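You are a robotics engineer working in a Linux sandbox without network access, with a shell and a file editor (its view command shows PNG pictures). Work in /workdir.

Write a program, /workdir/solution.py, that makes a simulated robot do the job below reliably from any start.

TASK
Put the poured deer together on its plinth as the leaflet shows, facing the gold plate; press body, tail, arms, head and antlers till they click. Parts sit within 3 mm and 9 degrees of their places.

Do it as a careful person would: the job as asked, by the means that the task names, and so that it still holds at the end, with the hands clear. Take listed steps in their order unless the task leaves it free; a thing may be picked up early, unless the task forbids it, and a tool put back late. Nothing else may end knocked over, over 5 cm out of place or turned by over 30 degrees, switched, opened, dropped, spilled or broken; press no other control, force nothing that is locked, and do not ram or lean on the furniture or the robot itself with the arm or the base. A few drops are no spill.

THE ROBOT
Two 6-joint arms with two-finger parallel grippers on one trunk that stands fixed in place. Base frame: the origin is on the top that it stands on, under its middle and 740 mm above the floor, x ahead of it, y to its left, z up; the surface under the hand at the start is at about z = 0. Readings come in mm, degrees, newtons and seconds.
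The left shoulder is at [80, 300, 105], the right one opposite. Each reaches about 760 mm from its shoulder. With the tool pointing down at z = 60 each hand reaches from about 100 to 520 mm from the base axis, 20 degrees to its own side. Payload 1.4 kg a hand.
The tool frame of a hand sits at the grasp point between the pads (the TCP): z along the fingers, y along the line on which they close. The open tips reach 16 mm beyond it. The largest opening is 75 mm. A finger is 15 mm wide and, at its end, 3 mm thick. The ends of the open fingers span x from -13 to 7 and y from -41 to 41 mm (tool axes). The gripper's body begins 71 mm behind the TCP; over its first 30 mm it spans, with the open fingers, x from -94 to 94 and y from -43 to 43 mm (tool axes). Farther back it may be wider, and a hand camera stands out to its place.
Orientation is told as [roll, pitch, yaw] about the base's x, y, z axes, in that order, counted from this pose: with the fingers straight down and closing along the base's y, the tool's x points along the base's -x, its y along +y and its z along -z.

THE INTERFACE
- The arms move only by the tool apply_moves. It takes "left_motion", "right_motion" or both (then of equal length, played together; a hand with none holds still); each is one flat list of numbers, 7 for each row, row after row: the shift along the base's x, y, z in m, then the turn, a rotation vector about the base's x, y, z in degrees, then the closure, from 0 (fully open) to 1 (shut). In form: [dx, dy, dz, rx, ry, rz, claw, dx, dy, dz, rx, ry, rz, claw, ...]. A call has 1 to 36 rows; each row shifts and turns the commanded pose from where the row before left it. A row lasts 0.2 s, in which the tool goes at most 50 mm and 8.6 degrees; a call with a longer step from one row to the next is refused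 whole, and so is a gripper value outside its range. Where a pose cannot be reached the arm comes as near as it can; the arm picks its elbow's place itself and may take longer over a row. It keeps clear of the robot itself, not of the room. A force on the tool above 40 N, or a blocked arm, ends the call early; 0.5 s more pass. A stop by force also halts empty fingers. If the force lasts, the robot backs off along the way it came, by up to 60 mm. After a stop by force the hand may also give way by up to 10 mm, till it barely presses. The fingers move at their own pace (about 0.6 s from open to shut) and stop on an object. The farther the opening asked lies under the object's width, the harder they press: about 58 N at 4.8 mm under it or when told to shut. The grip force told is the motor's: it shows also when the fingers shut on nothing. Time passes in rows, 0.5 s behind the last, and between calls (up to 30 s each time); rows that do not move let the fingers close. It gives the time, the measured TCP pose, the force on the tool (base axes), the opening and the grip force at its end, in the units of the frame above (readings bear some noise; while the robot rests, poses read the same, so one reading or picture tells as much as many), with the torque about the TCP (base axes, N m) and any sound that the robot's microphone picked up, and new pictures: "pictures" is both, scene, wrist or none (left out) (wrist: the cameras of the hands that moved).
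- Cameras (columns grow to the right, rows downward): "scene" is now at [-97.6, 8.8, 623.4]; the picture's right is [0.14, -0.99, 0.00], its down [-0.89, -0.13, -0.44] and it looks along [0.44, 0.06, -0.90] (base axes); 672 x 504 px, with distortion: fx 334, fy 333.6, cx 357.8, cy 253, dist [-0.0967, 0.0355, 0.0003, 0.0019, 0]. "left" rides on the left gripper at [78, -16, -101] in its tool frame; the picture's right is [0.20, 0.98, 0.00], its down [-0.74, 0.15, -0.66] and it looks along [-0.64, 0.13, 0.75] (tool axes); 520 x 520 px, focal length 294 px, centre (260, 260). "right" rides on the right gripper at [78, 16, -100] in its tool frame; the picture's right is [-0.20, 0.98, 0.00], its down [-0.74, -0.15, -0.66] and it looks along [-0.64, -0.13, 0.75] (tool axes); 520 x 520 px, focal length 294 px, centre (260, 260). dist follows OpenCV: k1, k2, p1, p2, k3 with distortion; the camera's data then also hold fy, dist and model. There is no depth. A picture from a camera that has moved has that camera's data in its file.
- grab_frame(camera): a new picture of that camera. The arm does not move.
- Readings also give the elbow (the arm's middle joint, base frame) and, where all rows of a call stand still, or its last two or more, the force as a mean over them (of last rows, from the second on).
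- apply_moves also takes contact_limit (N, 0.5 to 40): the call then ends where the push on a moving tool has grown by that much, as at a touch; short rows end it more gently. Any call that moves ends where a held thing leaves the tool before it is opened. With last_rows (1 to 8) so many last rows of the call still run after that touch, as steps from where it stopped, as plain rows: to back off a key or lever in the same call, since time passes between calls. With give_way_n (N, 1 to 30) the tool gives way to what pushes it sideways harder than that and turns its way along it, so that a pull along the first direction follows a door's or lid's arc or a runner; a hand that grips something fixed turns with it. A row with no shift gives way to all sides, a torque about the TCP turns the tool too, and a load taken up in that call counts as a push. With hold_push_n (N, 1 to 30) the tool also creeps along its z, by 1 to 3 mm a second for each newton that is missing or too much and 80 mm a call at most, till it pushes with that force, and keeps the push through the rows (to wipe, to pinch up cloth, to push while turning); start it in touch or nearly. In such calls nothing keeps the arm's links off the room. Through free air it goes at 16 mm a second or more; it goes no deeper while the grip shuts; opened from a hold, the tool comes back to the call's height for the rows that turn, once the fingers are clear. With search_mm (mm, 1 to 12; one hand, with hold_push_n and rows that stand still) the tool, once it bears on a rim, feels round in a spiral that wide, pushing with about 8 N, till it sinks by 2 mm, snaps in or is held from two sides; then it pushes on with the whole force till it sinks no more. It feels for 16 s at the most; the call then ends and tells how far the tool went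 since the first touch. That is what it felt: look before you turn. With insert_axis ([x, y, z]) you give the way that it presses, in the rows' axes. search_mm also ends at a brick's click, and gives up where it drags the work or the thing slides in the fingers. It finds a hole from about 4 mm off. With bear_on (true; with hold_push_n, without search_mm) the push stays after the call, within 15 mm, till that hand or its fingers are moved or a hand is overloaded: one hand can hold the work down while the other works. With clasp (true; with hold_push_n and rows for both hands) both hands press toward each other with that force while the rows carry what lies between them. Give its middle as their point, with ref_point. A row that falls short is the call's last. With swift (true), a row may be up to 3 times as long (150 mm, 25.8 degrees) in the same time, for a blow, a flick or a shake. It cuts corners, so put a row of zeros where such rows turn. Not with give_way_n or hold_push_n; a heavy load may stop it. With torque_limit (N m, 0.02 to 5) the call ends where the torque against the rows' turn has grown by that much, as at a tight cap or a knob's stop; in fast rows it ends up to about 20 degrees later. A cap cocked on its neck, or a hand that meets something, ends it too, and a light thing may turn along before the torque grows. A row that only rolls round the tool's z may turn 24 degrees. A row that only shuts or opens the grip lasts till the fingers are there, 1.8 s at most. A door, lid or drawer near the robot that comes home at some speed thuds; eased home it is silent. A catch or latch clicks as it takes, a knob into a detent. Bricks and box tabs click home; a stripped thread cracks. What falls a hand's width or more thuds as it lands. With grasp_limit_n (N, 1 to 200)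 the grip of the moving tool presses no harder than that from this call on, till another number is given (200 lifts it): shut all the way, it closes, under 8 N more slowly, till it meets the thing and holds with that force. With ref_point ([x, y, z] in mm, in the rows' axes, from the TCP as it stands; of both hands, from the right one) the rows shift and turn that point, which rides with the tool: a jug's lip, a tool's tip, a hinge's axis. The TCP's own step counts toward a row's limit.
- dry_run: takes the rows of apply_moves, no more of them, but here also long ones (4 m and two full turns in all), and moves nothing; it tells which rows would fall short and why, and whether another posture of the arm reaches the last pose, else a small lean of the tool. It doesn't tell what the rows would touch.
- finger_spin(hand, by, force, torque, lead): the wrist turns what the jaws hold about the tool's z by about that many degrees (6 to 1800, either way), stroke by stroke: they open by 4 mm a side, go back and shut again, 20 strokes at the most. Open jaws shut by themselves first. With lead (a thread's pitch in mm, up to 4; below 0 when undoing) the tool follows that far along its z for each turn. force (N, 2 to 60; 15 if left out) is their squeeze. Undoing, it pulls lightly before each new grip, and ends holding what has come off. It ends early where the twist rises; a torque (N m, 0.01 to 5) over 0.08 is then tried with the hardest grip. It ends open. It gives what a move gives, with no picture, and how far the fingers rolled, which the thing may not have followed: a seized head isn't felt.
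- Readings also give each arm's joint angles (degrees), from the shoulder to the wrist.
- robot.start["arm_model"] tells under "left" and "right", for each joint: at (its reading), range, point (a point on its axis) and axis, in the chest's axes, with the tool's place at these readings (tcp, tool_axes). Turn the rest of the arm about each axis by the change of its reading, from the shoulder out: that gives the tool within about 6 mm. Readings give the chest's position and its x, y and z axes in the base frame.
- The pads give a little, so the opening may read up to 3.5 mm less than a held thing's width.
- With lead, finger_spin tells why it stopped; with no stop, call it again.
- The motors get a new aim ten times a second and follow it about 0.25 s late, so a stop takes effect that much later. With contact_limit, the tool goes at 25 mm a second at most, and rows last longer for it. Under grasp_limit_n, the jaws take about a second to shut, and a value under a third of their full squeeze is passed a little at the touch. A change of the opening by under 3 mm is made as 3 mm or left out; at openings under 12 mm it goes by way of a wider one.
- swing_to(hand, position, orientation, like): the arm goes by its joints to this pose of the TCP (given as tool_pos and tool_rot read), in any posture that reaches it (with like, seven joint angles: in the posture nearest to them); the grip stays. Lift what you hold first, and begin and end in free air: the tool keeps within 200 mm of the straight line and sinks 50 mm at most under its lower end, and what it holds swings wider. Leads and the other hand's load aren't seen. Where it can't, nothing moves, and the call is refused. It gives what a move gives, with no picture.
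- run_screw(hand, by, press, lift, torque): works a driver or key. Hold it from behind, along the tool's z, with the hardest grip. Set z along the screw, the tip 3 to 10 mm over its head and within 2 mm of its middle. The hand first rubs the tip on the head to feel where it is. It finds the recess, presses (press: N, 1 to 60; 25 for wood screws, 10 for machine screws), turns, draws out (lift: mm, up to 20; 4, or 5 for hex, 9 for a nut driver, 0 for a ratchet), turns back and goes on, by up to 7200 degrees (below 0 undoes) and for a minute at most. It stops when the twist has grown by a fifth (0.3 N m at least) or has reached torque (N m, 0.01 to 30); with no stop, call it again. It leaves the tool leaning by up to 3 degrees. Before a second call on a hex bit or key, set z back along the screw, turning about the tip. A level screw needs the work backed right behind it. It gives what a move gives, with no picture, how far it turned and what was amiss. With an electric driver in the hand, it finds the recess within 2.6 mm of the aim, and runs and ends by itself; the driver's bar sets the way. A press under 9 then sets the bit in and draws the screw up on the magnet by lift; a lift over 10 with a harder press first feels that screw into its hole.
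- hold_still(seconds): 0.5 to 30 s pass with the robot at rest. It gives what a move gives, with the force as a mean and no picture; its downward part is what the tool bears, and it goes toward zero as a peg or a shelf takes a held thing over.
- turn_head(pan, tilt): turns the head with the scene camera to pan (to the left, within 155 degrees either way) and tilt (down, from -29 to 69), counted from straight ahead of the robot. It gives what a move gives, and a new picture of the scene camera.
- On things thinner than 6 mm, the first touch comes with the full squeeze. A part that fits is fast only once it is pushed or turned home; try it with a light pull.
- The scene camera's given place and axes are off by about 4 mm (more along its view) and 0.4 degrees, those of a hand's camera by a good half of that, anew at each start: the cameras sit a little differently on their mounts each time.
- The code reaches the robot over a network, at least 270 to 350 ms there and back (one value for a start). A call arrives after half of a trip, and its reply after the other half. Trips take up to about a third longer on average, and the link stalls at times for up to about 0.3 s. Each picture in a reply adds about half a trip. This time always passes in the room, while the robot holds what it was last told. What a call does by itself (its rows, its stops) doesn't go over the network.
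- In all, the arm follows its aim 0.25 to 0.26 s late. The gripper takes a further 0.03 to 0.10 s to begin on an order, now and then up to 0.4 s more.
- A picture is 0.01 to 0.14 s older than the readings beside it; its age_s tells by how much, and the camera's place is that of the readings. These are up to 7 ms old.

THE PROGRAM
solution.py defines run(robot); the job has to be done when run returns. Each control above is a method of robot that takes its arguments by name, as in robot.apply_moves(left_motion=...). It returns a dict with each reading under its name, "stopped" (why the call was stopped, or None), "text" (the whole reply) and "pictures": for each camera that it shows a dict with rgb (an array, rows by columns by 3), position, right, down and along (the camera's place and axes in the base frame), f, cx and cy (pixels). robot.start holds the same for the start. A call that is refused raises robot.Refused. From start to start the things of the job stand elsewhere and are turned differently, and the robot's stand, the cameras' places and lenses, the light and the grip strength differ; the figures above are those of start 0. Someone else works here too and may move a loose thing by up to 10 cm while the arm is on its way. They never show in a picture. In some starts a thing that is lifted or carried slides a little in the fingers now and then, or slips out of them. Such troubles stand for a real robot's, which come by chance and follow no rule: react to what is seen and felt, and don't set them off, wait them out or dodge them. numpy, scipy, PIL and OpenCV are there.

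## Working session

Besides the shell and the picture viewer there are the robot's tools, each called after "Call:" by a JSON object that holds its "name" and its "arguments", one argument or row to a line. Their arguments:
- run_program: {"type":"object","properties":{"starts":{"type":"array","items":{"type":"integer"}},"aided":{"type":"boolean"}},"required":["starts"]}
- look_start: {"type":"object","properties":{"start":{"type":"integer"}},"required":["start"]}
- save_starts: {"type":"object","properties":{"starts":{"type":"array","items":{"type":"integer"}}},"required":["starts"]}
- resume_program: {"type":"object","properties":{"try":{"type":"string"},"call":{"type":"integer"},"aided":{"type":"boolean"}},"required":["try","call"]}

Start 0 reads:
time_s: 0.0
left_tool_pos: [398.0, 297.0, 121.8]
left_tool_rot: [-0.1, 1.1, -0.1]
left_force: [-0.3, -0.8, 0.0]
left_torque: [0.03, 0.02, 0.0]
left_grip_width: 74.9
left_grip_force: 0.0
left_joint angles: [0.4, 25.9, 0.0, 73.7, 81.6, 89.9, 0.3]
left_elbow: [195.0, 299.0, 343.0]
right_tool_pos: [398.0, -297.2, 119.8]
right_tool_rot: [0.1, 1.7, 0.0]
right_force: [0.5, 0.3, -0.8]
right_torque: [-0.01, 0.01, 0.01]
right_grip_width: 74.9
right_grip_force: 0.1
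right_joint angles: [0.4, 26.4, 0.0, 73.5, 81.7, 89.9, 0.4]
right_elbow: [197.2, -299.0, 341.9]
chest position: [-0.1, -0.1, 105.0]
chest axes: [[1.0, 0.0, 0.0], [0.0, 1.0, 0.0], [0.0, 0.0, 1.0]]
head pan, tilt: [8.0, 63.6]
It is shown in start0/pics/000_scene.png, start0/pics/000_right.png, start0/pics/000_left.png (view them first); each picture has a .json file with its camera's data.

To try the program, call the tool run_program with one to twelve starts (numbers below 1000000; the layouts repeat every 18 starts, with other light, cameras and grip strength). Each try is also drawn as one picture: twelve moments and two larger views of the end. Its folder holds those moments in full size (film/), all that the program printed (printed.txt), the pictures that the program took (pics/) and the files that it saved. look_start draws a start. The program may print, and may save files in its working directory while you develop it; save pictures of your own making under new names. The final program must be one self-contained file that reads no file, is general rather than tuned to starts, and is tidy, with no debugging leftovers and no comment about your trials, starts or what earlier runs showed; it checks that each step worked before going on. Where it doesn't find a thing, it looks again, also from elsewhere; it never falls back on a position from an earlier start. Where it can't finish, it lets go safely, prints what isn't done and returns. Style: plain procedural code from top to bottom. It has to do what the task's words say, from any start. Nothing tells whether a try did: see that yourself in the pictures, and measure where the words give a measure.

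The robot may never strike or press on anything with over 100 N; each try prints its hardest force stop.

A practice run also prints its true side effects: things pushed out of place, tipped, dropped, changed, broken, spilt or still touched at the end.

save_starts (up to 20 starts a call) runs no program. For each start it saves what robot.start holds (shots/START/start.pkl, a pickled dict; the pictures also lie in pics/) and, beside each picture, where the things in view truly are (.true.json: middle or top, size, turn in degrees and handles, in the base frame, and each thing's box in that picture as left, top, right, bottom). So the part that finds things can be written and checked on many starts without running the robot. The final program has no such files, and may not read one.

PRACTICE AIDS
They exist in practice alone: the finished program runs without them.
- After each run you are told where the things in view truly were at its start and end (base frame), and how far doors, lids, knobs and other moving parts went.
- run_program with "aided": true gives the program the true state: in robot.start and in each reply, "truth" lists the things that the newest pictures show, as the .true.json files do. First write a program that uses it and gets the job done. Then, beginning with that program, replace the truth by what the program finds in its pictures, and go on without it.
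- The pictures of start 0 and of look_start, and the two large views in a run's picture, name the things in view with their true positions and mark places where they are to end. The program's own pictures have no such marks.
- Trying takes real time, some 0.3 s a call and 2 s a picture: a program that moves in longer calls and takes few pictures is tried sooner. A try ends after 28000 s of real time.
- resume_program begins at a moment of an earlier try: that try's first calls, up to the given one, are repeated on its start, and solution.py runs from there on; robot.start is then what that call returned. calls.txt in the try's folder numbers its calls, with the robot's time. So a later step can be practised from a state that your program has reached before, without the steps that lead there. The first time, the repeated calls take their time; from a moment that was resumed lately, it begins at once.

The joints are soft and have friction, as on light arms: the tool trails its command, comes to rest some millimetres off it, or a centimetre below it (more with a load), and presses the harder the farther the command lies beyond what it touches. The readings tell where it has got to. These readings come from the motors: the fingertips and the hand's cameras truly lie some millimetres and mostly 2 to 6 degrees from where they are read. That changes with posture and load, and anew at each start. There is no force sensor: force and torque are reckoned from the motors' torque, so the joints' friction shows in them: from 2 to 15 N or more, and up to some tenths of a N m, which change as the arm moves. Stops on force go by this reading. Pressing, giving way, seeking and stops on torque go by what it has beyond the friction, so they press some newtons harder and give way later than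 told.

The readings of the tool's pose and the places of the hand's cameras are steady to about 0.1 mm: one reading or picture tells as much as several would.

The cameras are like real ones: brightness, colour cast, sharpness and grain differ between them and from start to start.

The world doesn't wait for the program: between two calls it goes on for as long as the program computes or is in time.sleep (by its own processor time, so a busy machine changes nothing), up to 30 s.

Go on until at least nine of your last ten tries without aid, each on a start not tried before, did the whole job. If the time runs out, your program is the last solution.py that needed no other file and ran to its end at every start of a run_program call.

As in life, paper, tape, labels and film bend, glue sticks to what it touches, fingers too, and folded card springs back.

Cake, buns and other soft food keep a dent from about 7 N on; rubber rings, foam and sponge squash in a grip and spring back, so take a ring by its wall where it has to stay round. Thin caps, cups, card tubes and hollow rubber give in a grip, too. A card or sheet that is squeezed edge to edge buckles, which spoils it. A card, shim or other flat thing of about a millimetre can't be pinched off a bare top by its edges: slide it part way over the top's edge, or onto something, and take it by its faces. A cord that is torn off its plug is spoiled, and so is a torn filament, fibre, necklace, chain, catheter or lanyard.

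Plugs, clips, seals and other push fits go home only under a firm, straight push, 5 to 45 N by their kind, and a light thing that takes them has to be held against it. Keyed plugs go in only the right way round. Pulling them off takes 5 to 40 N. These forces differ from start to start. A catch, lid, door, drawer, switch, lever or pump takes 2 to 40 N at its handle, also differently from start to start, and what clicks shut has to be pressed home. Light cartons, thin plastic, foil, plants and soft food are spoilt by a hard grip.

```bash
cd /workdir; ls -laR . | head -50; cat start0/pics/*.json; nproc; free -g; python3 -c "import cv2, scipy, numpy; print(cv2.__version__, scipy.__version__, numpy.__version__)"; pip list 2>/dev/null
```

```text
.:
total 16
drwxr-xr-x  4 agent agent 4096 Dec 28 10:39 .
drwxr-xr-x 22 root  root  4096 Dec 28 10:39 ..
drwxr-xr-x  2 agent agent 4096 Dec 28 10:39 pics
drwxr-xr-x  3 agent agent 4096 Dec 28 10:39 start0

./pics:
total 8
drwxr-xr-x 2 agent agent 4096 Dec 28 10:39 .
drwxr-xr-x 4 agent agent 4096 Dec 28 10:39 ..

./start0:
total 12
drwxr-xr-x 3 agent agent 4096 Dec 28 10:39 .
drwxr-xr-x 4 agent agent 4096 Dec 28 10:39 ..
drwxr-xr-x 2 agent agent 4096 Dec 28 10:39 pics

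./start0/pics:
total 1140
drwxr-xr-x 2 agent agent   4096 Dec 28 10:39 .
drwxr-xr-x 3 agent agent   4096 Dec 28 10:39 ..
-rw-r--r-- 1 agent agent    196 Jan  1  1970 000_left.json
-rw-r--r-- 1 agent agent 355539 Jan  1  1970 000_left.png
-rw-r--r-- 1 agent agent    196 Jan  1  1970 000_right.json
-rw-r--r-- 1 agent agent 379707 Jan  1  1970 000_right.png
-rw-r--r-- 1 agent agent    268 Jan  1  1970 000_scene.json
-rw-r--r-- 1 agent agent 409189 Jan  1  1970 000_scene.png
{"position": [322.1, 279.9, 224.3], "right": [-0.2005, 0.9797, -0.0003], "down": [0.7515, 0.1541, 0.6414], "along": [0.6285, 0.1284, -0.7672], "f": 293.7, "cx": 260.0, "cy": 260.0, "age_s": 0.031}{"position": [322.9, -281.2, 222.5], "right": [0.2035, 0.979, -0.006], "down": [0.7568, -0.1535, 0.6354], "along": [0.6211, -0.1338, -0.7722], "f": 293.7, "cx": 260.0, "cy": 260.0, "age_s": 0.041}{"position": [-97.6, 8.8, 623.4], "right": [0.1399, -0.9902, 0.0], "down": [-0.887, -0.1254, -0.4444], "along": [0.44, 0.0622, -0.8958], "f": 334.0, "cx": 357.8, "cy": 253.0, "fy": 333.6, "dist": [-0.0967, 0.0355, 0.0003, 0.0019, 0], "model": "radial", "age_s": 0.025}2
               total        used        free      shared  buff/cache   available
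Mem:               3           0           3           0           0           3
Swap:              0           0           0
4.12.0 1.16.1 2.3.5
```

View /workdir/start0/pics/000_scene.png

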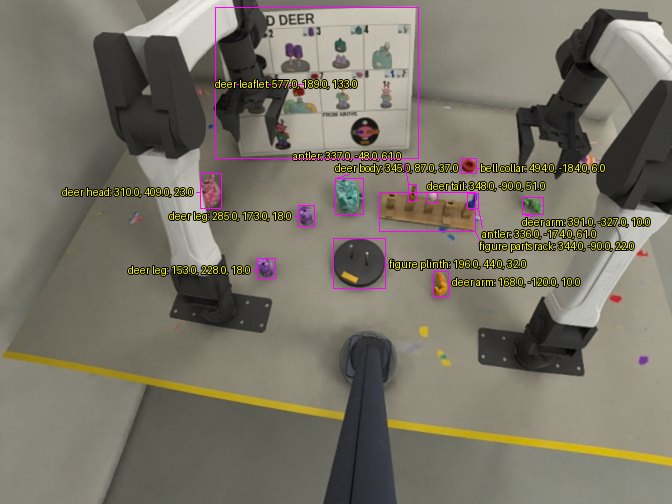

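View /workdir/start0/pics/000_right.png

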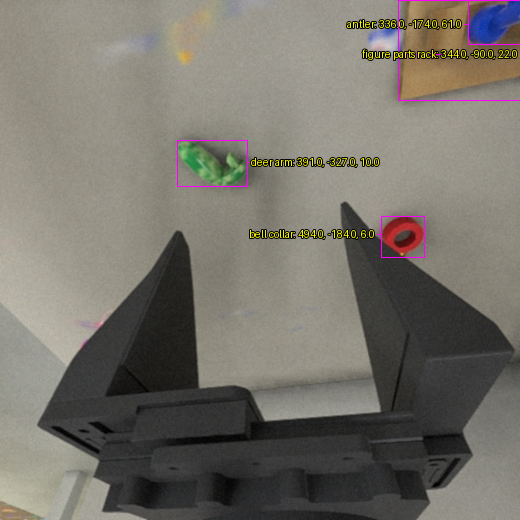

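View /workdir/start0/pics/000_left.png

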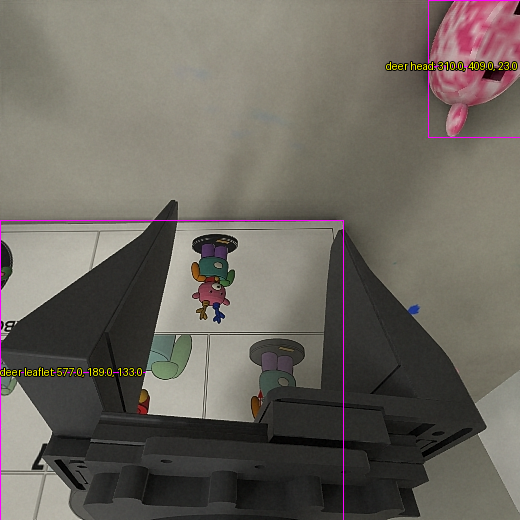

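Call:
{"name": "save_starts", "arguments": {
  "starts": [0,1,2,3,4,5,6,7,8,9,10,11,12,13,14,15,16,17]
}}

```text
shots/0: start.pkl, pics/000_scene.true.json, pics/000_right.true.json, pics/000_left.true.json
shots/1: start.pkl, pics/000_scene.true.json, pics/000_right.true.json, pics/000_left.true.json
shots/2: start.pkl, pics/000_scene.true.json, pics/000_right.true.json, pics/000_left.true.json
shots/3: start.pkl, pics/000_scene.true.json, pics/000_right.true.json, pics/000_left.true.json
shots/4: start.pkl, pics/000_scene.true.json, pics/000_right.true.json, pics/000_left.true.json
shots/5: start.pkl, pics/000_scene.true.json, pics/000_right.true.json, pics/000_left.true.json
shots/6: start.pkl, pics/000_scene.true.json, pics/000_right.true.json, pics/000_left.true.json
shots/7: start.pkl, pics/000_scene.true.json, pics/000_right.true.json, pics/000_left.true.json
shots/8: start.pkl, pics/000_scene.true.json, pics/000_right.true.json, pics/000_left.true.json
shots/9: start.pkl, pics/000_scene.true.json, pics/000_right.true.json, pics/000_left.true.json
shots/10: start.pkl, pics/000_scene.true.json, pics/000_right.true.json, pics/000_left.true.json
shots/11: start.pkl, pics/000_scene.true.json, pics/000_right.true.json, pics/000_left.true.json
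shots/12: start.pkl, pics/000_scene.true.json, pics/000_right.true.json, pics/000_left.true.json
shots/13: start.pkl, pics/000_scene.true.json, pics/000_right.true.json, pics/000_left.true.json
shots/14: start.pkl, pics/000_scene.true.json, pics/000_right.true.json, pics/000_left.true.json
shots/15: start.pkl, pics/000_scene.true.json, pics/000_right.true.json, pics/000_left.true.json
shots/16: start.pkl, pics/000_scene.true.json, pics/000_right.true.json, pics/000_left.true.json
shots/17: start.pkl, pics/000_scene.true.json, pics/000_right.true.json, pics/000_left.true.json
```

Call:
{"name": "look_start", "arguments": {
  "start": 1
}}

```text
time_s: 0.0
left_tool_pos: [398.3, 296.8, 118.1]
left_tool_rot: [-0.3, 1.0, -0.1]
left_force: [0.9, -0.2, -0.4]
left_torque: [-0.03, 0.03, -0.01]
left_grip_width: 75.0
left_grip_force: 0.1
left_joint angles: [0.4, 25.8, 0.0, 74.5, 80.7, 89.7, 0.3]
left_elbow: [195.0, 299.0, 343.0]
right_tool_pos: [398.3, -297.0, 119.6]
right_tool_rot: [0.2, 1.6, 0.1]
right_force: [-0.1, -0.9, -1.4]
right_torque: [-0.01, 0.01, 0.0]
right_grip_width: 75.0
right_grip_force: 0.0
right_joint angles: [0.4, 26.4, 0.0, 73.5, 81.8, 89.8, 0.2]
right_elbow: [196.9, -299.0, 340.9]
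chest position: [0.2, -0.1, 104.9]
chest axes: [[1.0, 0.0, 0.0], [0.0, 1.0, 0.0], [0.0, 0.0, 1.0]]
head pan, tilt: [-5.2, 61.3]
pictures: runs/002_start1/pics/000_scene.png, runs/002_start1/pics/000_right.png, runs/002_start1/pics/000_left.png
```

```bash
cd /workdir; ls -R shots/0 runs; cat shots/0/pics/000_scene.true.json; echo; python3 -c "
import pickle
d=pickle.load(open('shots/0/start.pkl','rb'))
for k,v in d.items():
    if k=='pictures':
        for c,p in v.items(): print(c,{a:(b if a!='rgb' else b.shape) for a,b in p.items()})
    else: print(k,':',v)
"; which gcc g++ cc clang; python3 --version; python3 -c "import numba"; python3 -c "import matplotlib"; python3 -c "import torch"; python3 -c "import sklearn"; python3 -c "import mujoco"
```

```text
runs:
002_start1

runs/002_start1:
pics

runs/002_start1/pics:
000_left.json
000_left.png
000_right.json
000_right.png
000_scene.json
000_scene.png

shots/0:
pics
start.pkl

shots/0/pics:
000_left.json
000_left.png
000_left.true.json
000_right.json
000_right.png
000_right.true.json
000_scene.json
000_scene.png
000_scene.true.json
{"time_s": 0.0, "things": [{"name": "figure plinth", "centre": [196.0, 44.0, 32.0], "size": [106.0, 106.0, 64.0], "yaw": -109.0, "tilt": 0, "foot_top_z": [0.0, 64.0], "box": [333, 238, 385, 288]}, {"name": "deer leg", "centre": [153.0, 228.0, 18.0], "size": [31.0, 31.0, 36.0], "yaw": 179.0, "tilt": 0, "foot_top_z": [0.0, 36.0], "box": [257, 258, 275, 278]}, {"name": "deer leg", "centre": [285.0, 173.0, 18.0], "size": [31.0, 31.0, 36.0], "yaw": 28.0, "tilt": 0, "foot_top_z": [0.0, 36.0], "box": [298, 205, 314, 226]}, {"name": "bell collar", "centre": [494.0, -184.0, 6.0], "size": [31.0, 41.0, 12.0], "yaw": 89.0, "tilt": 0, "foot_top_z": [0.0, 12.0], "box": [461, 158, 476, 173]}, {"name": "deer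 body", "centre": [345.0, 87.0, 37.0], "size": [72.0, 62.0, 73.0], "yaw": -157.0, "tilt": 0, "foot_top_z": [0.0, 73.0], "box": [335, 178, 363, 214]}, {"name": "deer head", "centre": [310.0, 409.0, 23.0], "size": [93.0, 52.0, 46.0], "yaw": -176.0, "tilt": 0, "foot_top_z": [0.0, 46.0], "box": [200, 173, 221, 208]}, {"name": "deer tail", "centre": [348.0, -90.0, 51.0], "size": [18.0, 16.0, 31.0], "yaw": -91.0, "tilt": 3, "foot_top_z": [35.0, 66.0], "box": [427, 192, 437, 202]}, {"name": "deer arm", "centre": [168.0, -120.0, 10.0], "size": [37.0, 20.0, 44.0], "yaw": -53.0, "tilt": 97, "foot_top_z": [-5.0, 26.0], "box": [433, 271, 448, 296]}, {"name": "antler", "centre": [337.0, -48.0, 61.0], "size": [29.0, 14.0, 52.0], "yaw": 179.0, "tilt": 0, "foot_top_z": [35.0, 88.0], "box": [408, 184, 416, 201]}, {"name": "deer arm", "centre": [391.0, -327.0, 10.0], "size": [37.0, 20.0, 44.0], "yaw": 111.0, "tilt": 93, "foot_top_z": [-2.0, 22.0], "box": [522, 197, 543, 214]}, {"name": "antler", "centre": [336.0, -174.0, 61.0], "size": [29.0, 14.0, 52.0], "yaw": -1.0, "tilt": 0, "foot_top_z": [35.0, 88.0], "box": [467, 193, 478, 208]}, {"name": "deer leaflet", "centre": [577.0, 189.0, 133.0], "size": [420.0, 193.0, 265.0], "yaw": -79.0, "tilt": 0, "foot_top_z": [0.0, 265.0], "box": [215, 7, 418, 158]}, {"name": "figure parts rack", "centre": [344.0, -90.0, 22.0], "size": [210.0, 70.0, 44.0], "yaw": -91.0, "tilt": 0, "foot_top_z": [0.0, 44.0], "box": [379, 192, 475, 231]}]}
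stopped : None
text : time_s: 0.0
left_tool_pos: [398.0, 297.0, 121.8]
left_tool_rot: [-0.1, 1.1, -0.1]
left_force: [-0.3, -0.8, 0.0]
left_torque: [0.03, 0.02, 0.0]
left_grip_width: 74.9
left_grip_force: 0.0
left_joint angles: [0.4, 25.9, 0.0, 73.7, 81.6, 89.9, 0.3]
left_elbow: [195.0, 299.0, 343.0]
right_tool_pos: [398.0, -297.2, 119.8]
right_tool_rot: [0.1, 1.7, 0.0]
right_force: [0.5, 0.3, -0.8]
right_torque: [-0.01, 0.01, 0.01]
right_grip_width: 74.9
right_grip_force: 0.1
right_joint angles: [0.4, 26.4, 0.0, 73.5, 81.7, 89.9, 0.4]
right_elbow: [197.2, -299.0, 341.9]
chest position: [-0.1, -0.1, 105.0]
chest axes: [[1.0, 0.0, 0.0], [0.0, 1.0, 0.0], [0.0, 0.0, 1.0]]
head pan, tilt: [8.0, 63.6]
time_s : 0.0
left_tool_pos : [398.0, 297.0, 121.8]
left_tool_rot : [-0.1, 1.1, -0.1]
left_force : [-0.3, -0.8, 0.0]
left_torque : [0.03, 0.02, 0.0]
left_grip_width : 74.9
left_grip_force : 0.0
left_joint angles : [0.4, 25.9, 0.0, 73.7, 81.6, 89.9, 0.3]
left_elbow : [195.0, 299.0, 343.0]
right_tool_pos : [398.0, -297.2, 119.8]
right_tool_rot : [0.1, 1.7, 0.0]
right_force : [0.5, 0.3, -0.8]
right_torque : [-0.01, 0.01, 0.01]
right_grip_width : 74.9
right_grip_force : 0.1
right_joint angles : [0.4, 26.4, 0.0, 73.5, 81.7, 89.9, 0.4]
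right_elbow : [197.2, -299.0, 341.9]
chest position : [-0.1, -0.1, 105.0]
chest axes : [[1.0, 0.0, 0.0], [0.0, 1.0, 0.0], [0.0, 0.0, 1.0]]
head pan, tilt : [8.0, 63.6]
scene {'position': array([-97.6,   8.8, 623.4]), 'right': array([ 0.1399, -0.9902,  0.    ]), 'down': array([-0.887 , -0.1254, -0.4444]), 'along': array([ 0.44  ,  0.0622, -0.8958]), 'f': 334.0, 'cx': 357.8, 'cy': 253.0, 'fy': 333.6, 'dist': array([-0.0967,  0.0355,  0.0003,  0.0019,  0.    ]), 'model': 'radial', 'age_s': 0.025, 'rgb': (504, 672, 3)}
right {'position': array([ 322.9, -281.2,  222.5]), 'right': array([ 0.2035,  0.979 , -0.006 ]), 'down': array([ 0.7568, -0.1535,  0.6354]), 'along': array([ 0.6211, -0.1338, -0.7722]), 'f': 293.7, 'cx': 260.0, 'cy': 260.0, 'age_s': 0.041, 'rgb': (520, 520, 3)}
left {'position': array([322.1, 279.9, 224.3]), 'right': array([-2.005e-01,  9.797e-01, -3.000e-04]), 'down': array([0.7515, 0.1541, 0.6414]), 'along': array([ 0.6285,  0.1284, -0.7672]), 'f': 293.7, 'cx': 260.0, 'cy': 260.0, 'age_s': 0.031, 'rgb': (520, 520, 3)}
arm_model : {'left': {'at': [0.39, 25.86, 0.0, 73.66, 81.63, 89.86, 0.34], 'range': [[-148.0, 173.0], [-88.0, 118.0], [0.0, 0.0], [2.0, 175.0], [-88.0, 88.0], [2.0, 178.0], [-118.0, 118.0]], 'point': [[60.0, 300.0, -40.9], [80.0, 299.8, 0.0], [80.0, 299.8, 0.0], [195.1, 299.0, 237.6], [446.7, 297.3, 256.3], [484.7, 297.1, 181.5], [444.5, 297.3, 147.0]], 'axis': [[0.0, 0.0, -1.0], [0.0069, 1.0, 0.0], [0.0, 0.0, 0.0], [0.0069, 1.0, 0.0], [0.0069, 1.0, 0.0], [0.9998, -0.0069, -0.02], [0.02, 0.0023, 0.9998]], 'slides': [False, False, False, False, False, False, False], 'tcp': [397.9, 297.0, 16.9], 'tool_axes': [[-0.9998, 0.0009, 0.02], [0.0009, 1.0, -0.0023], [-0.02, -0.0023, -0.9998]]}, 'right': {'at': [0.39, 26.37, 0.0, 73.54, 81.74, 89.88, 0.36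], 'range': [[-148.0, 173.0], [-88.0, 118.0], [0.0, 0.0], [2.0, 175.0], [-88.0, 88.0], [2.0, 178.0], [-118.0, 118.0]], 'point': [[60.0, -300.0, -40.9], [80.0, -299.8, 0.0], [80.0, -299.8, 0.0], [197.3, -299.0, 236.6], [448.9, -297.3, 253.5], [486.3, -297.1, 178.4], [445.8, -297.3, 144.2]], 'axis': [[0.0, 0.0, 1.0], [-0.0069, 1.0, 0.0], [0.0, 0.0, 0.0], [-0.0069, 1.0, 0.0], [-0.0069, 1.0, 0.0], [-0.9996, -0.0069, 0.0289], [-0.0289, 0.0019, -0.9996]], 'slides': [False, False, False, False, False, False, False], 'tcp': [398.0, -297.0, 14.6], 'tool_axes': [[-0.9996, -0.0006, 0.0289], [-0.0005, 1.0, 0.002], [-0.0289, 0.0019, -0.9996]]}}
Python 3.13.15which: no gcc in (/usr/local/sbin:/usr/local/bin:/usr/sbin:/usr/bin:/sbin:/bin)
which: no g++ in (/usr/local/sbin:/usr/local/bin:/usr/sbin:/usr/bin:/sbin:/bin)
which: no cc in (/usr/local/sbin:/usr/local/bin:/usr/sbin:/usr/bin:/sbin:/bin)
which: no clang in (/usr/local/sbin:/usr/local/bin:/usr/sbin:/usr/bin:/sbin:/bin)
Traceback (most recent call last):
  File "<string>", line 1, in <module>
    import numba
ModuleNotFoundError: No module named 'numba'
Traceback (most recent call last):
  File "<string>", line 1, in <module>
    import matplotlib
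ModuleNotFoundError: No module named 'matplotlib'
Traceback (most recent call last):
  File "<string>", line 1, in <module>
    import torch
ModuleNotFoundError: No module named 'torch'
Traceback (most recent call last):
  File "<string>", line 1, in <module>
    import sklearn
ModuleNotFoundError: No module named 'sklearn'
```

View /workdir/runs/002_start1/pics/000_scene.png

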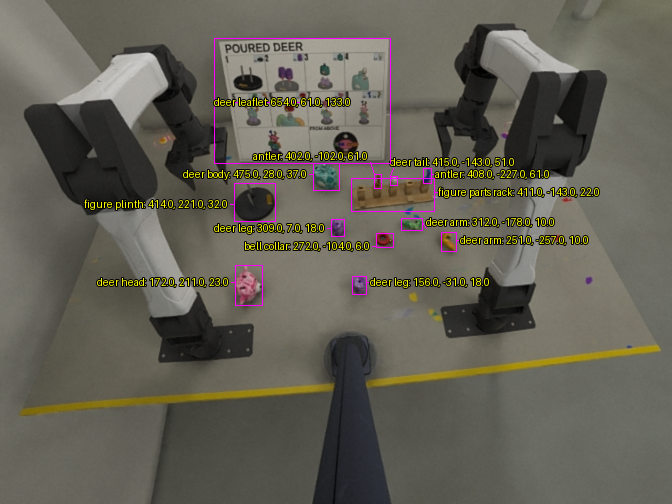

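```bash
cd /workdir; mkdir -p dev view; cat > dev/mont.py <<'E'
import pickle, numpy as np, cv2, json
ims=[]
for s in range(18):
    d=pickle.load(open(f'shots/{s}/start.pkl','rb'))
    im=d['pictures']['scene']['rgb'][:380].copy()
    cv2.putText(im,str(s),(5,25),0,0.9,(255,0,0),2)
    ims.append(im)
for k in range(3):
    m=np.vstack([np.hstack(ims[k*6+r*2:k*6+r*2+2]) for r in range(3)])
    cv2.imwrite(f'view/m{k}.png',m[:,:,::-1])
for s in range(18):
    t={}
    th=[]
    for c in ['scene','left','right']:
        for x in json.load(open(f'shots/{s}/pics/000_{c}.true.json'))['things']:
            if not any(x['centre']==y['centre'] for y in th): th.append(x)
    print('--',s, pickle.load(open(f'shots/{s}/start.pkl','rb'))['head pan, tilt'])
    for x in sorted(th,key=lambda x:x['name']): print('  ',x['name'],x['centre'],x['size'],x['yaw'],x['tilt'],x['foot_top_z'])
E
python3 dev/mont.py
```

```text
-- 0 [8.0, 63.6]
   antler [337.0, -48.0, 61.0] [29.0, 14.0, 52.0] 179.0 0 [35.0, 88.0]
   antler [336.0, -174.0, 61.0] [29.0, 14.0, 52.0] -1.0 0 [35.0, 88.0]
   bell collar [494.0, -184.0, 6.0] [31.0, 41.0, 12.0] 89.0 0 [0.0, 12.0]
   deer arm [168.0, -120.0, 10.0] [37.0, 20.0, 44.0] -53.0 97 [-5.0, 26.0]
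   deer arm [391.0, -327.0, 10.0] [37.0, 20.0, 44.0] 111.0 93 [-2.0, 22.0]
   deer body [345.0, 87.0, 37.0] [72.0, 62.0, 73.0] -157.0 0 [0.0, 73.0]
   deer head [310.0, 409.0, 23.0] [93.0, 52.0, 46.0] -176.0 0 [0.0, 46.0]
   deer leaflet [577.0, 189.0, 133.0] [420.0, 193.0, 265.0] -79.0 0 [0.0, 265.0]
   deer leg [153.0, 228.0, 18.0] [31.0, 31.0, 36.0] 179.0 0 [0.0, 36.0]
   deer leg [285.0, 173.0, 18.0] [31.0, 31.0, 36.0] 28.0 0 [0.0, 36.0]
   deer tail [348.0, -90.0, 51.0] [18.0, 16.0, 31.0] -91.0 3 [35.0, 66.0]
   figure parts rack [344.0, -90.0, 22.0] [210.0, 70.0, 44.0] -91.0 0 [0.0, 44.0]
   figure plinth [196.0, 44.0, 32.0] [106.0, 106.0, 64.0] -109.0 0 [0.0, 64.0]
-- 1 [-5.2, 61.3]
   antler [402.0, -102.0, 61.0] [29.0, 14.0, 52.0] -177.0 0 [35.0, 88.0]
   antler [408.0, -227.0, 61.0] [29.0, 14.0, 52.0] 3.0 0 [35.0, 88.0]
   bell collar [272.0, -104.0, 6.0] [31.0, 41.0, 12.0] -22.0 0 [0.0, 12.0]
   deer arm [251.0, -257.0, 10.0] [37.0, 20.0, 44.0] 139.0 97 [-5.0, 26.0]
   deer arm [312.0, -178.0, 10.0] [37.0, 20.0, 44.0] -42.0 93 [-2.0, 22.0]
   deer body [475.0, 28.0, 37.0] [72.0, 62.0, 73.0] -121.0 0 [0.0, 73.0]
   deer head [172.0, 211.0, 23.0] [93.0, 52.0, 46.0] -2.0 0 [0.0, 46.0]
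   deer leaflet [654.0, 61.0, 133.0] [420.0, 193.0, 265.0] -95.0 0 [0.0, 265.0]
   deer leg [156.0, -31.0, 18.0] [31.0, 31.0, 36.0] -61.0 0 [0.0, 36.0]
   deer leg [309.0, 7.0, 18.0] [31.0, 31.0, 36.0] 111.0 0 [0.0, 36.0]
   deer tail [415.0, -143.0, 51.0] [18.0, 16.0, 31.0] -87.0 3 [35.0, 66.0]
   figure parts rack [411.0, -143.0, 22.0] [210.0, 70.0, 44.0] -87.0 0 [0.0, 44.0]
   figure plinth [414.0, 221.0, 32.0] [106.0, 106.0, 64.0] 7.0 0 [0.0, 64.0]
-- 2 [1.7, 54.8]
   antler [384.0, -221.0, 61.0] [29.0, 14.0, 52.0] 171.0 0 [35.0, 88.0]
   antler [365.0, -346.0, 61.0] [29.0, 14.0, 52.0] -9.0 0 [35.0, 88.0]
   bell collar [409.0, -58.0, 6.0] [31.0, 41.0, 12.0] -35.0 0 [0.0, 12.0]
   deer arm [216.0, -110.0, 10.0] [37.0, 20.0, 44.0] -93.0 97 [-5.0, 26.0]
   deer arm [221.0, -222.0, 10.0] [37.0, 20.0, 44.0] 144.0 93 [-2.0, 22.0]
   deer body [523.0, 247.0, 37.0] [72.0, 62.0, 73.0] 31.0 0 [0.0, 73.0]
   deer head [199.0, 87.0, 23.0] [93.0, 52.0, 46.0] -84.0 0 [0.0, 46.0]
   deer leaflet [624.0, -83.0, 133.0] [420.0, 193.0, 265.0] -99.0 0 [0.0, 265.0]
   deer leg [286.0, -54.0, 18.0] [31.0, 31.0, 36.0] -26.0 0 [0.0, 36.0]
   deer leg [273.0, 14.0, 18.0] [31.0, 31.0, 36.0] -159.0 0 [0.0, 36.0]
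   deer tail [389.0, -264.0, 51.0] [18.0, 16.0, 31.0] -99.0 3 [35.0, 66.0]
   figure parts rack [385.0, -264.0, 22.0] [210.0, 70.0, 44.0] -99.0 0 [0.0, 44.0]
   figure plinth [202.0, 221.0, 32.0] [106.0, 106.0, 64.0] -161.0 0 [0.0, 64.0]
-- 3 [4.0, 56.6]
   antler [286.0, -129.0, 61.0] [29.0, 14.0, 52.0] 174.0 0 [35.0, 88.0]
   antler [272.0, -254.0, 61.0] [29.0, 14.0, 52.0] -6.0 0 [35.0, 88.0]
   bell collar [383.0, -1.0, 6.0] [31.0, 41.0, 12.0] -35.0 0 [0.0, 12.0]
   deer arm [465.0, -321.0, 10.0] [37.0, 20.0, 44.0] 153.0 97 [-5.0, 26.0]
   deer arm [245.0, -178.0, 10.0] [37.0, 20.0, 44.0] -50.0 93 [-2.0, 22.0]
   deer body [510.0, 242.0, 37.0] [72.0, 62.0, 73.0] 109.0 0 [0.0, 73.0]
   deer head [311.0, 356.0, 23.0] [93.0, 52.0, 46.0] 159.0 0 [0.0, 46.0]
   deer leaflet [666.0, -35.0, 133.0] [420.0, 193.0, 265.0] -91.0 0 [0.0, 265.0]
   deer leg [489.0, -57.0, 18.0] [31.0, 31.0, 36.0] -172.0 0 [0.0, 36.0]
   deer leg [396.0, -70.0, 18.0] [31.0, 31.0, 36.0] -150.0 0 [0.0, 36.0]
   deer tail [292.0, -172.0, 51.0] [18.0, 16.0, 31.0] -96.0 3 [35.0, 66.0]
   figure parts rack [289.0, -171.0, 22.0] [210.0, 70.0, 44.0] -96.0 0 [0.0, 44.0]
   figure plinth [180.0, 83.0, 32.0] [106.0, 106.0, 64.0] 2.0 0 [0.0, 64.0]
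-- 4 [-2.3, 57.1]
   antler [299.0, -113.0, 61.0] [29.0, 14.0, 52.0] -162.0 0 [35.0, 88.0]
   antler [338.0, -233.0, 61.0] [29.0, 14.0, 52.0] 18.0 0 [35.0, 88.0]
   bell collar [158.0, -118.0, 6.0] [31.0, 41.0, 12.0] -125.0 0 [0.0, 12.0]
   deer arm [394.0, -333.0, 10.0] [37.0, 20.0, 44.0] -81.0 97 [-5.0, 26.0]
   deer arm [425.0, 74.0, 10.0] [37.0, 20.0, 44.0] -63.0 93 [-2.0, 22.0]
   deer body [128.0, 47.0, 37.0] [72.0, 62.0, 73.0] 87.0 0 [0.0, 73.0]
   deer head [125.0, 178.0, 23.0] [93.0, 52.0, 46.0] -167.0 0 [0.0, 46.0]
   deer leaflet [582.0, 111.0, 133.0] [420.0, 193.0, 265.0] -90.0 0 [0.0, 265.0]
   deer leg [205.0, 260.0, 18.0] [31.0, 31.0, 36.0] -176.0 0 [0.0, 36.0]
   deer leg [297.0, 230.0, 18.0] [31.0, 31.0, 36.0] 80.0 0 [0.0, 36.0]
   deer tail [323.0, -149.0, 51.0] [18.0, 16.0, 31.0] -72.0 3 [35.0, 66.0]
   figure parts rack [319.0, -150.0, 22.0] [210.0, 70.0, 44.0] -72.0 0 [0.0, 44.0]
   figure plinth [297.0, 70.0, 32.0] [106.0, 106.0, 64.0] -147.0 0 [0.0, 64.0]
-- 5 [23.1, 64.7]
   antler [221.0, -88.0, 61.0] [29.0, 14.0, 52.0] -159.0 0 [35.0, 88.0]
   antler [268.0, -206.0, 61.0] [29.0, 14.0, 52.0] 21.0 0 [35.0, 88.0]
   bell collar [171.0, 305.0, 6.0] [31.0, 41.0, 12.0] 159.0 0 [0.0, 12.0]
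   deer arm [282.0, -68.0, 10.0] [37.0, 20.0, 44.0] -69.0 97 [-5.0, 26.0]
   deer arm [178.0, 46.0, 10.0] [37.0, 20.0, 44.0] 17.0 93 [-2.0, 22.0]
   deer body [358.0, 401.0, 37.0] [72.0, 62.0, 73.0] 79.0 0 [0.0, 73.0]
   deer head [328.0, 256.0, 23.0] [93.0, 52.0, 46.0] -170.0 0 [0.0, 46.0]
   deer leaflet [609.0, 124.0, 133.0] [420.0, 193.0, 265.0] -88.0 0 [0.0, 265.0]
   deer leg [173.0, 225.0, 18.0] [31.0, 31.0, 36.0] -47.0 0 [0.0, 36.0]
   deer leg [129.0, 431.0, 18.0] [31.0, 31.0, 36.0] 48.0 0 [0.0, 36.0]
   deer tail [247.0, -123.0, 51.0] [18.0, 16.0, 31.0] -69.0 3 [35.0, 66.0]
   figure parts rack [244.0, -125.0, 22.0] [210.0, 70.0, 44.0] -69.0 0 [0.0, 44.0]
   figure plinth [302.0, 137.0, 32.0] [106.0, 106.0, 64.0] -95.0 0 [0.0, 64.0]
-- 6 [4.6, 61.4]
   antler [431.0, -99.0, 61.0] [29.0, 14.0, 52.0] -171.0 0 [35.0, 88.0]
   antler [450.0, -224.0, 61.0] [29.0, 14.0, 52.0] 9.0 0 [35.0, 88.0]
   bell collar [351.0, -142.0, 6.0] [31.0, 41.0, 12.0] 58.0 0 [0.0, 12.0]
   deer arm [307.0, 80.0, 10.0] [37.0, 20.0, 44.0] -12.0 97 [-5.0, 26.0]
   deer arm [468.0, -341.0, 10.0] [37.0, 20.0, 44.0] -77.0 93 [-2.0, 22.0]
   deer body [126.0, 112.0, 37.0] [72.0, 62.0, 73.0] 154.0 0 [0.0, 73.0]
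   deer head [465.0, 358.0, 23.0] [93.0, 52.0, 46.0] 85.0 0 [0.0, 46.0]
   deer leaflet [645.0, 31.0, 133.0] [420.0, 193.0, 265.0] -100.0 0 [0.0, 265.0]
   deer leg [305.0, 167.0, 18.0] [31.0, 31.0, 36.0] -95.0 0 [0.0, 36.0]
   deer leg [434.0, 150.0, 18.0] [31.0, 31.0, 36.0] 103.0 0 [0.0, 36.0]
   deer tail [449.0, -139.0, 51.0] [18.0, 16.0, 31.0] -81.0 3 [35.0, 66.0]
   figure parts rack [445.0, -140.0, 22.0] [210.0, 70.0, 44.0] -81.0 0 [0.0, 44.0]
   figure plinth [225.0, -42.0, 32.0] [106.0, 106.0, 64.0] -116.0 0 [0.0, 64.0]
-- 7 [12.3, 58.9]
   antler [260.0, -122.0, 61.0] [29.0, 14.0, 52.0] -164.0 0 [35.0, 88.0]
   antler [295.0, -243.0, 61.0] [29.0, 14.0, 52.0] 16.0 0 [35.0, 88.0]
   bell collar [454.0, -288.0, 6.0] [31.0, 41.0, 12.0] 14.0 0 [0.0, 12.0]
   deer arm [298.0, 2.0, 10.0] [37.0, 20.0, 44.0] 8.0 97 [-5.0, 26.0]
   deer arm [299.0, 60.0, 10.0] [37.0, 20.0, 44.0] -155.0 93 [-2.0, 22.0]
   deer body [403.0, 347.0, 37.0] [72.0, 62.0, 73.0] -58.0 0 [0.0, 73.0]
   deer head [406.0, 507.0, 23.0] [93.0, 52.0, 46.0] 146.0 0 [0.0, 46.0]
   deer leaflet [618.0, -10.0, 133.0] [420.0, 193.0, 265.0] -83.0 0 [0.0, 265.0]
   deer leg [167.0, 116.0, 18.0] [31.0, 31.0, 36.0] 32.0 0 [0.0, 36.0]
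   deer leg [394.0, 91.0, 18.0] [31.0, 31.0, 36.0] 17.0 0 [0.0, 36.0]
   deer tail [283.0, -159.0, 51.0] [18.0, 16.0, 31.0] -74.0 3 [35.0, 66.0]
   figure parts rack [279.0, -160.0, 22.0] [210.0, 70.0, 44.0] -74.0 0 [0.0, 44.0]
   figure plinth [236.0, 231.0, 32.0] [106.0, 106.0, 64.0] -56.0 0 [0.0, 64.0]
-- 8 [26.7, 49.6]
   antler [310.0, 17.0, 61.0] [29.0, 14.0, 52.0] 177.0 0 [35.0, 88.0]
   antler [304.0, -109.0, 61.0] [29.0, 14.0, 52.0] -3.0 0 [35.0, 88.0]
   bell collar [326.0, 263.0, 6.0] [31.0, 41.0, 12.0] 120.0 0 [0.0, 12.0]
   deer arm [487.0, 220.0, 10.0] [37.0, 20.0, 44.0] 134.0 97 [-5.0, 26.0]
   deer arm [465.0, -14.0, 10.0] [37.0, 20.0, 44.0] -129.0 93 [-2.0, 22.0]
   deer body [470.0, 365.0, 37.0] [72.0, 62.0, 73.0] -139.0 0 [0.0, 73.0]
   deer head [223.0, 134.0, 23.0] [93.0, 52.0, 46.0] 82.0 0 [0.0, 46.0]
   deer leaflet [656.0, 103.0, 133.0] [420.0, 193.0, 265.0] -91.0 0 [0.0, 265.0]
   deer leg [293.0, 345.0, 18.0] [31.0, 31.0, 36.0] 11.0 0 [0.0, 36.0]
   deer tail [319.0, -25.0, 51.0] [18.0, 16.0, 31.0] -93.0 3 [35.0, 66.0]
   figure parts rack [315.0, -25.0, 22.0] [210.0, 70.0, 44.0] -93.0 0 [0.0, 44.0]
   figure plinth [371.0, 162.0, 32.0] [106.0, 106.0, 64.0] 173.0 0 [0.0, 64.0]
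-- 9 [-7.5, 53.0]
   antler [374.0, -265.0, 61.0] [29.0, 14.0, 52.0] 156.0 0 [35.0, 88.0]
   antler [322.0, -380.0, 61.0] [29.0, 14.0, 52.0] -24.0 0 [35.0, 88.0]
   bell collar [333.0, -71.0, 6.0] [31.0, 41.0, 12.0] 121.0 0 [0.0, 12.0]
   deer arm [226.0, -335.0, 10.0] [37.0, 20.0, 44.0] 143.0 97 [-5.0, 26.0]
   deer arm [318.0, -149.0, 10.0] [37.0, 20.0, 44.0] -44.0 93 [-2.0, 22.0]
   deer body [136.0, 30.0, 37.0] [72.0, 62.0, 73.0] -9.0 0 [0.0, 73.0]
   deer head [387.0, 101.0, 23.0] [93.0, 52.0, 46.0] 158.0 0 [0.0, 46.0]
   deer leaflet [624.0, -101.0, 133.0] [420.0, 193.0, 265.0] -91.0 0 [0.0, 265.0]
   deer leg [220.0, 50.0, 18.0] [31.0, 31.0, 36.0] -104.0 0 [0.0, 36.0]
   deer leg [341.0, 265.0, 18.0] [31.0, 31.0, 36.0] 139.0 0 [0.0, 36.0]
   deer tail [367.0, -308.0, 51.0] [18.0, 16.0, 31.0] -114.0 3 [35.0, 66.0]
   figure parts rack [363.0, -307.0, 22.0] [210.0, 70.0, 44.0] -114.0 0 [0.0, 44.0]
   figure plinth [437.0, -113.0, 32.0] [106.0, 106.0, 64.0] -169.0 0 [0.0, 64.0]
-- 10 [9.4, 57.5]
   antler [319.0, -171.0, 61.0] [29.0, 14.0, 52.0] -153.0 0 [35.0, 88.0]
   antler [376.0, -284.0, 61.0] [29.0, 14.0, 52.0] 27.0 0 [35.0, 88.0]
   bell collar [227.0, -96.0, 6.0] [31.0, 41.0, 12.0] -111.0 0 [0.0, 12.0]
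   deer arm [319.0, 152.0, 10.0] [37.0, 20.0, 44.0] -133.0 97 [-5.0, 26.0]
   deer arm [228.0, -257.0, 10.0] [37.0, 20.0, 44.0] 168.0 93 [-2.0, 22.0]
   deer body [138.0, 209.0, 37.0] [72.0, 62.0, 73.0] -167.0 0 [0.0, 73.0]
   deer head [448.0, 387.0, 23.0] [93.0, 52.0, 46.0] -174.0 0 [0.0, 46.0]
   deer leaflet [576.0, 33.0, 133.0] [420.0, 193.0, 265.0] -96.0 0 [0.0, 265.0]
   deer leg [384.0, 314.0, 18.0] [31.0, 31.0, 36.0] -72.0 0 [0.0, 36.0]
   deer leg [423.0, 70.0, 18.0] [31.0, 31.0, 36.0] 2.0 0 [0.0, 36.0]
   deer tail [348.0, -203.0, 51.0] [18.0, 16.0, 31.0] -63.0 3 [35.0, 66.0]
   figure parts rack [345.0, -205.0, 22.0] [210.0, 70.0, 44.0] -63.0 0 [0.0, 44.0]
   figure plinth [204.0, 52.0, 32.0] [106.0, 106.0, 64.0] 159.0 0 [0.0, 64.0]
-- 11 [27.4, 55.2]
   antler [455.0, 117.0, 61.0] [29.0, 14.0, 52.0] -179.0 0 [35.0, 88.0]
   antler [457.0, -9.0, 61.0] [29.0, 14.0, 52.0] 1.0 0 [35.0, 88.0]
   bell collar [452.0, -144.0, 6.0] [31.0, 41.0, 12.0] -10.0 0 [0.0, 12.0]
   deer arm [357.0, 409.0, 10.0] [37.0, 20.0, 44.0] 170.0 97 [-5.0, 26.0]
   deer arm [259.0, 109.0, 10.0] [37.0, 20.0, 44.0] -94.0 93 [-2.0, 22.0]
   deer body [450.0, 448.0, 37.0] [72.0, 62.0, 73.0] -75.0 0 [0.0, 73.0]
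   deer head [431.0, 311.0, 23.0] [93.0, 52.0, 46.0] -157.0 0 [0.0, 46.0]
   deer leaflet [654.0, 279.0, 133.0] [420.0, 193.0, 265.0] -92.0 0 [0.0, 265.0]
   deer leg [330.0, 69.0, 18.0] [31.0, 31.0, 36.0] 105.0 0 [0.0, 36.0]
   deer leg [375.0, 488.0, 18.0] [31.0, 31.0, 36.0] -17.0 0 [0.0, 36.0]
   deer tail [467.0, 75.0, 51.0] [18.0, 16.0, 31.0] -89.0 3 [35.0, 66.0]
   figure parts rack [463.0, 75.0, 22.0] [210.0, 70.0, 44.0] -89.0 0 [0.0, 44.0]
   figure plinth [210.0, 224.0, 32.0] [106.0, 106.0, 64.0] -142.0 0 [0.0, 64.0]
-- 12 [-10.6, 53.7]
   antler [382.0, -178.0, 61.0] [29.0, 14.0, 52.0] 169.0 0 [35.0, 88.0]
   antler [357.0, -301.0, 61.0] [29.0, 14.0, 52.0] -11.0 0 [35.0, 88.0]
   bell collar [172.0, -237.0, 6.0] [31.0, 41.0, 12.0] 86.0 0 [0.0, 12.0]
   deer arm [408.0, 73.0, 10.0] [37.0, 20.0, 44.0] 78.0 97 [-5.0, 26.0]
   deer arm [260.0, -161.0, 10.0] [37.0, 20.0, 44.0] -92.0 93 [-2.0, 22.0]
   deer body [221.0, 177.0, 37.0] [72.0, 62.0, 73.0] -109.0 0 [0.0, 73.0]
   deer head [414.0, 275.0, 23.0] [93.0, 52.0, 46.0] 144.0 0 [0.0, 46.0]
   deer leaflet [598.0, -53.0, 133.0] [420.0, 193.0, 265.0] -85.0 0 [0.0, 265.0]
   deer leg [362.0, -12.0, 18.0] [31.0, 31.0, 36.0] 74.0 0 [0.0, 36.0]
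   deer leg [318.0, 244.0, 18.0] [31.0, 31.0, 36.0] -179.0 0 [0.0, 36.0]
   deer tail [385.0, -221.0, 51.0] [18.0, 16.0, 31.0] -101.0 3 [35.0, 66.0]
   figure parts rack [381.0, -221.0, 22.0] [210.0, 70.0, 44.0] -101.0 0 [0.0, 44.0]
   figure plinth [156.0, -13.0, 32.0] [106.0, 106.0, 64.0] -129.0 0 [0.0, 64.0]
-- 13 [0.7, 60.2]
   antler [377.0, -104.0, 61.0] [29.0, 14.0, 52.0] 165.0 0 [35.0, 88.0]
   antler [344.0, -225.0, 61.0] [29.0, 14.0, 52.0] -15.0 0 [35.0, 88.0]
   bell collar [221.0, 19.0, 6.0] [31.0, 41.0, 12.0] -144.0 0 [0.0, 12.0]
   deer arm [483.0, -141.0, 10.0] [37.0, 20.0, 44.0] 19.0 97 [-5.0, 26.0]
   deer arm [270.0, -195.0, 10.0] [37.0, 20.0, 44.0] -169.0 93 [-2.0, 22.0]
   deer body [156.0, 180.0, 37.0] [72.0, 62.0, 73.0] -125.0 0 [0.0, 73.0]
   deer head [248.0, 179.0, 23.0] [93.0, 52.0, 46.0] 92.0 0 [0.0, 46.0]
   deer leaflet [612.0, 200.0, 133.0] [420.0, 193.0, 265.0] -94.0 0 [0.0, 265.0]
   deer leg [317.0, 10.0, 18.0] [31.0, 31.0, 36.0] 46.0 0 [0.0, 36.0]
   deer leg [336.0, 315.0, 18.0] [31.0, 31.0, 36.0] 42.0 0 [0.0, 36.0]
   deer tail [377.0, -147.0, 51.0] [18.0, 16.0, 31.0] -105.0 3 [35.0, 66.0]
   figure parts rack [373.0, -146.0, 22.0] [210.0, 70.0, 44.0] -105.0 0 [0.0, 44.0]
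   figure plinth [403.0, 187.0, 32.0] [106.0, 106.0, 64.0] -145.0 0 [0.0, 64.0]
-- 14 [12.8, 55.0]
   antler [312.0, -143.0, 61.0] [29.0, 14.0, 52.0] -159.0 0 [35.0, 88.0]
   antler [358.0, -261.0, 61.0] [29.0, 14.0, 52.0] 21.0 0 [35.0, 88.0]
   bell collar [169.0, -175.0, 6.0] [31.0, 41.0, 12.0] 44.0 0 [0.0, 12.0]
   deer arm [194.0, 26.0, 10.0] [37.0, 20.0, 44.0] 54.0 97 [-5.0, 26.0]
   deer arm [405.0, -177.0, 8.0] [37.0, 20.0, 44.0] 112.0 79 [-8.0, 25.0]
   deer body [352.0, 247.0, 37.0] [72.0, 62.0, 73.0] 46.0 0 [0.0, 73.0]
   deer head [338.0, 370.0, 23.0] [93.0, 52.0, 46.0] 60.0 0 [0.0, 46.0]
   deer leaflet [618.0, 88.0, 133.0] [420.0, 193.0, 265.0] -88.0 0 [0.0, 265.0]
   deer leg [127.0, -8.0, 18.0] [31.0, 31.0, 36.0] 115.0 0 [0.0, 36.0]
   deer leg [325.0, -11.0, 18.0] [31.0, 31.0, 36.0] -63.0 0 [0.0, 36.0]
   deer tail [338.0, -178.0, 51.0] [18.0, 16.0, 31.0] -69.0 3 [35.0, 66.0]
   figure parts rack [334.0, -180.0, 22.0] [210.0, 70.0, 44.0] -69.0 0 [0.0, 44.0]
   figure plinth [377.0, 95.0, 32.0] [106.0, 106.0, 64.0] -167.0 0 [0.0, 64.0]
-- 15 [-18.6, 58.8]
   antler [378.0, -215.0, 61.0] [29.0, 14.0, 52.0] -151.0 0 [35.0, 88.0]
   antler [439.0, -325.0, 61.0] [29.0, 14.0, 52.0] 29.0 0 [35.0, 88.0]
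   bell collar [110.0, -189.0, 6.0] [31.0, 41.0, 12.0] -41.0 0 [0.0, 12.0]
   deer arm [481.0, -401.0, 10.0] [37.0, 20.0, 44.0] 107.0 97 [-5.0, 26.0]
   deer body [276.0, 121.0, 37.0] [72.0, 62.0, 73.0] -63.0 0 [0.0, 73.0]
   deer head [178.0, -4.0, 23.0] [93.0, 52.0, 46.0] 47.0 0 [0.0, 46.0]
   deer leaflet [645.0, -117.0, 133.0] [420.0, 193.0, 265.0] -93.0 0 [0.0, 265.0]
   deer leg [490.0, -45.0, 18.0] [31.0, 31.0, 36.0] 93.0 0 [0.0, 36.0]
   deer leg [292.0, 230.0, 18.0] [31.0, 31.0, 36.0] -140.0 0 [0.0, 36.0]
   deer tail [408.0, -246.0, 51.0] [18.0, 16.0, 31.0] -61.0 3 [35.0, 66.0]
   figure parts rack [405.0, -248.0, 22.0] [210.0, 70.0, 44.0] -61.0 0 [0.0, 44.0]
   figure plinth [349.0, -62.0, 32.0] [106.0, 106.0, 64.0] 91.0 0 [0.0, 64.0]
-- 16 [5.7, 56.1]
   antler [268.0, -133.0, 61.0] [29.0, 14.0, 52.0] -169.0 0 [35.0, 88.0]
   antler [292.0, -256.0, 61.0] [29.0, 14.0, 52.0] 11.0 0 [35.0, 88.0]
   bell collar [429.0, -28.0, 6.0] [31.0, 41.0, 12.0] -48.0 0 [0.0, 12.0]
   deer arm [288.0, 213.0, 10.0] [37.0, 20.0, 44.0] 149.0 97 [-5.0, 26.0]
   deer arm [225.0, 115.0, 10.0] [37.0, 20.0, 44.0] -4.0 93 [-2.0, 22.0]
   deer body [381.0, 202.0, 37.0] [72.0, 62.0, 73.0] -2.0 0 [0.0, 73.0]
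   deer head [454.0, 451.0, 23.0] [93.0, 52.0, 46.0] 99.0 0 [0.0, 46.0]
   deer leaflet [625.0, 50.0, 133.0] [420.0, 193.0, 265.0] -97.0 0 [0.0, 265.0]
   deer leg [188.0, 263.0, 18.0] [31.0, 31.0, 36.0] 22.0 0 [0.0, 36.0]
   deer leg [392.0, 335.0, 18.0] [31.0, 31.0, 36.0] 98.0 0 [0.0, 36.0]
   deer tail [287.0, -172.0, 51.0] [18.0, 16.0, 31.0] -79.0 3 [35.0, 66.0]
   figure parts rack [283.0, -173.0, 22.0] [210.0, 70.0, 44.0] -79.0 0 [0.0, 44.0]
   figure plinth [394.0, 94.0, 32.0] [106.0, 106.0, 64.0] -90.0 0 [0.0, 64.0]
-- 17 [11.6, 48.5]
   antler [323.0, -87.0, 61.0] [29.0, 14.0, 52.0] 179.0 0 [35.0, 88.0]
   antler [320.0, -213.0, 61.0] [29.0, 14.0, 52.0] -1.0 0 [35.0, 88.0]
   bell collar [313.0, 127.0, 6.0] [31.0, 41.0, 12.0] -91.0 0 [0.0, 12.0]
   deer arm [229.0, -82.0, 10.0] [37.0, 20.0, 44.0] 14.0 97 [-5.0, 26.0]
   deer arm [242.0, 67.0, 10.0] [37.0, 20.0, 44.0] -151.0 93 [-2.0, 22.0]
   deer body [251.0, 268.0, 37.0] [72.0, 62.0, 73.0] -44.0 0 [0.0, 73.0]
   deer head [484.0, 442.0, 23.0] [93.0, 52.0, 46.0] 140.0 0 [0.0, 46.0]
   deer leaflet [645.0, 125.0, 133.0] [420.0, 193.0, 265.0] -84.0 0 [0.0, 265.0]
   deer leg [463.0, 8.0, 18.0] [31.0, 31.0, 36.0] -48.0 0 [0.0, 36.0]
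   deer leg [235.0, 170.0, 18.0] [31.0, 31.0, 36.0] -52.0 0 [0.0, 36.0]
   deer tail [333.0, -129.0, 51.0] [18.0, 16.0, 31.0] -91.0 3 [35.0, 66.0]
   figure parts rack [329.0, -129.0, 22.0] [210.0, 70.0, 44.0] -91.0 0 [0.0, 44.0]
   figure plinth [429.0, 180.0, 32.0] [106.0, 106.0, 64.0] -72.0 0 [0.0, 64.0]
```

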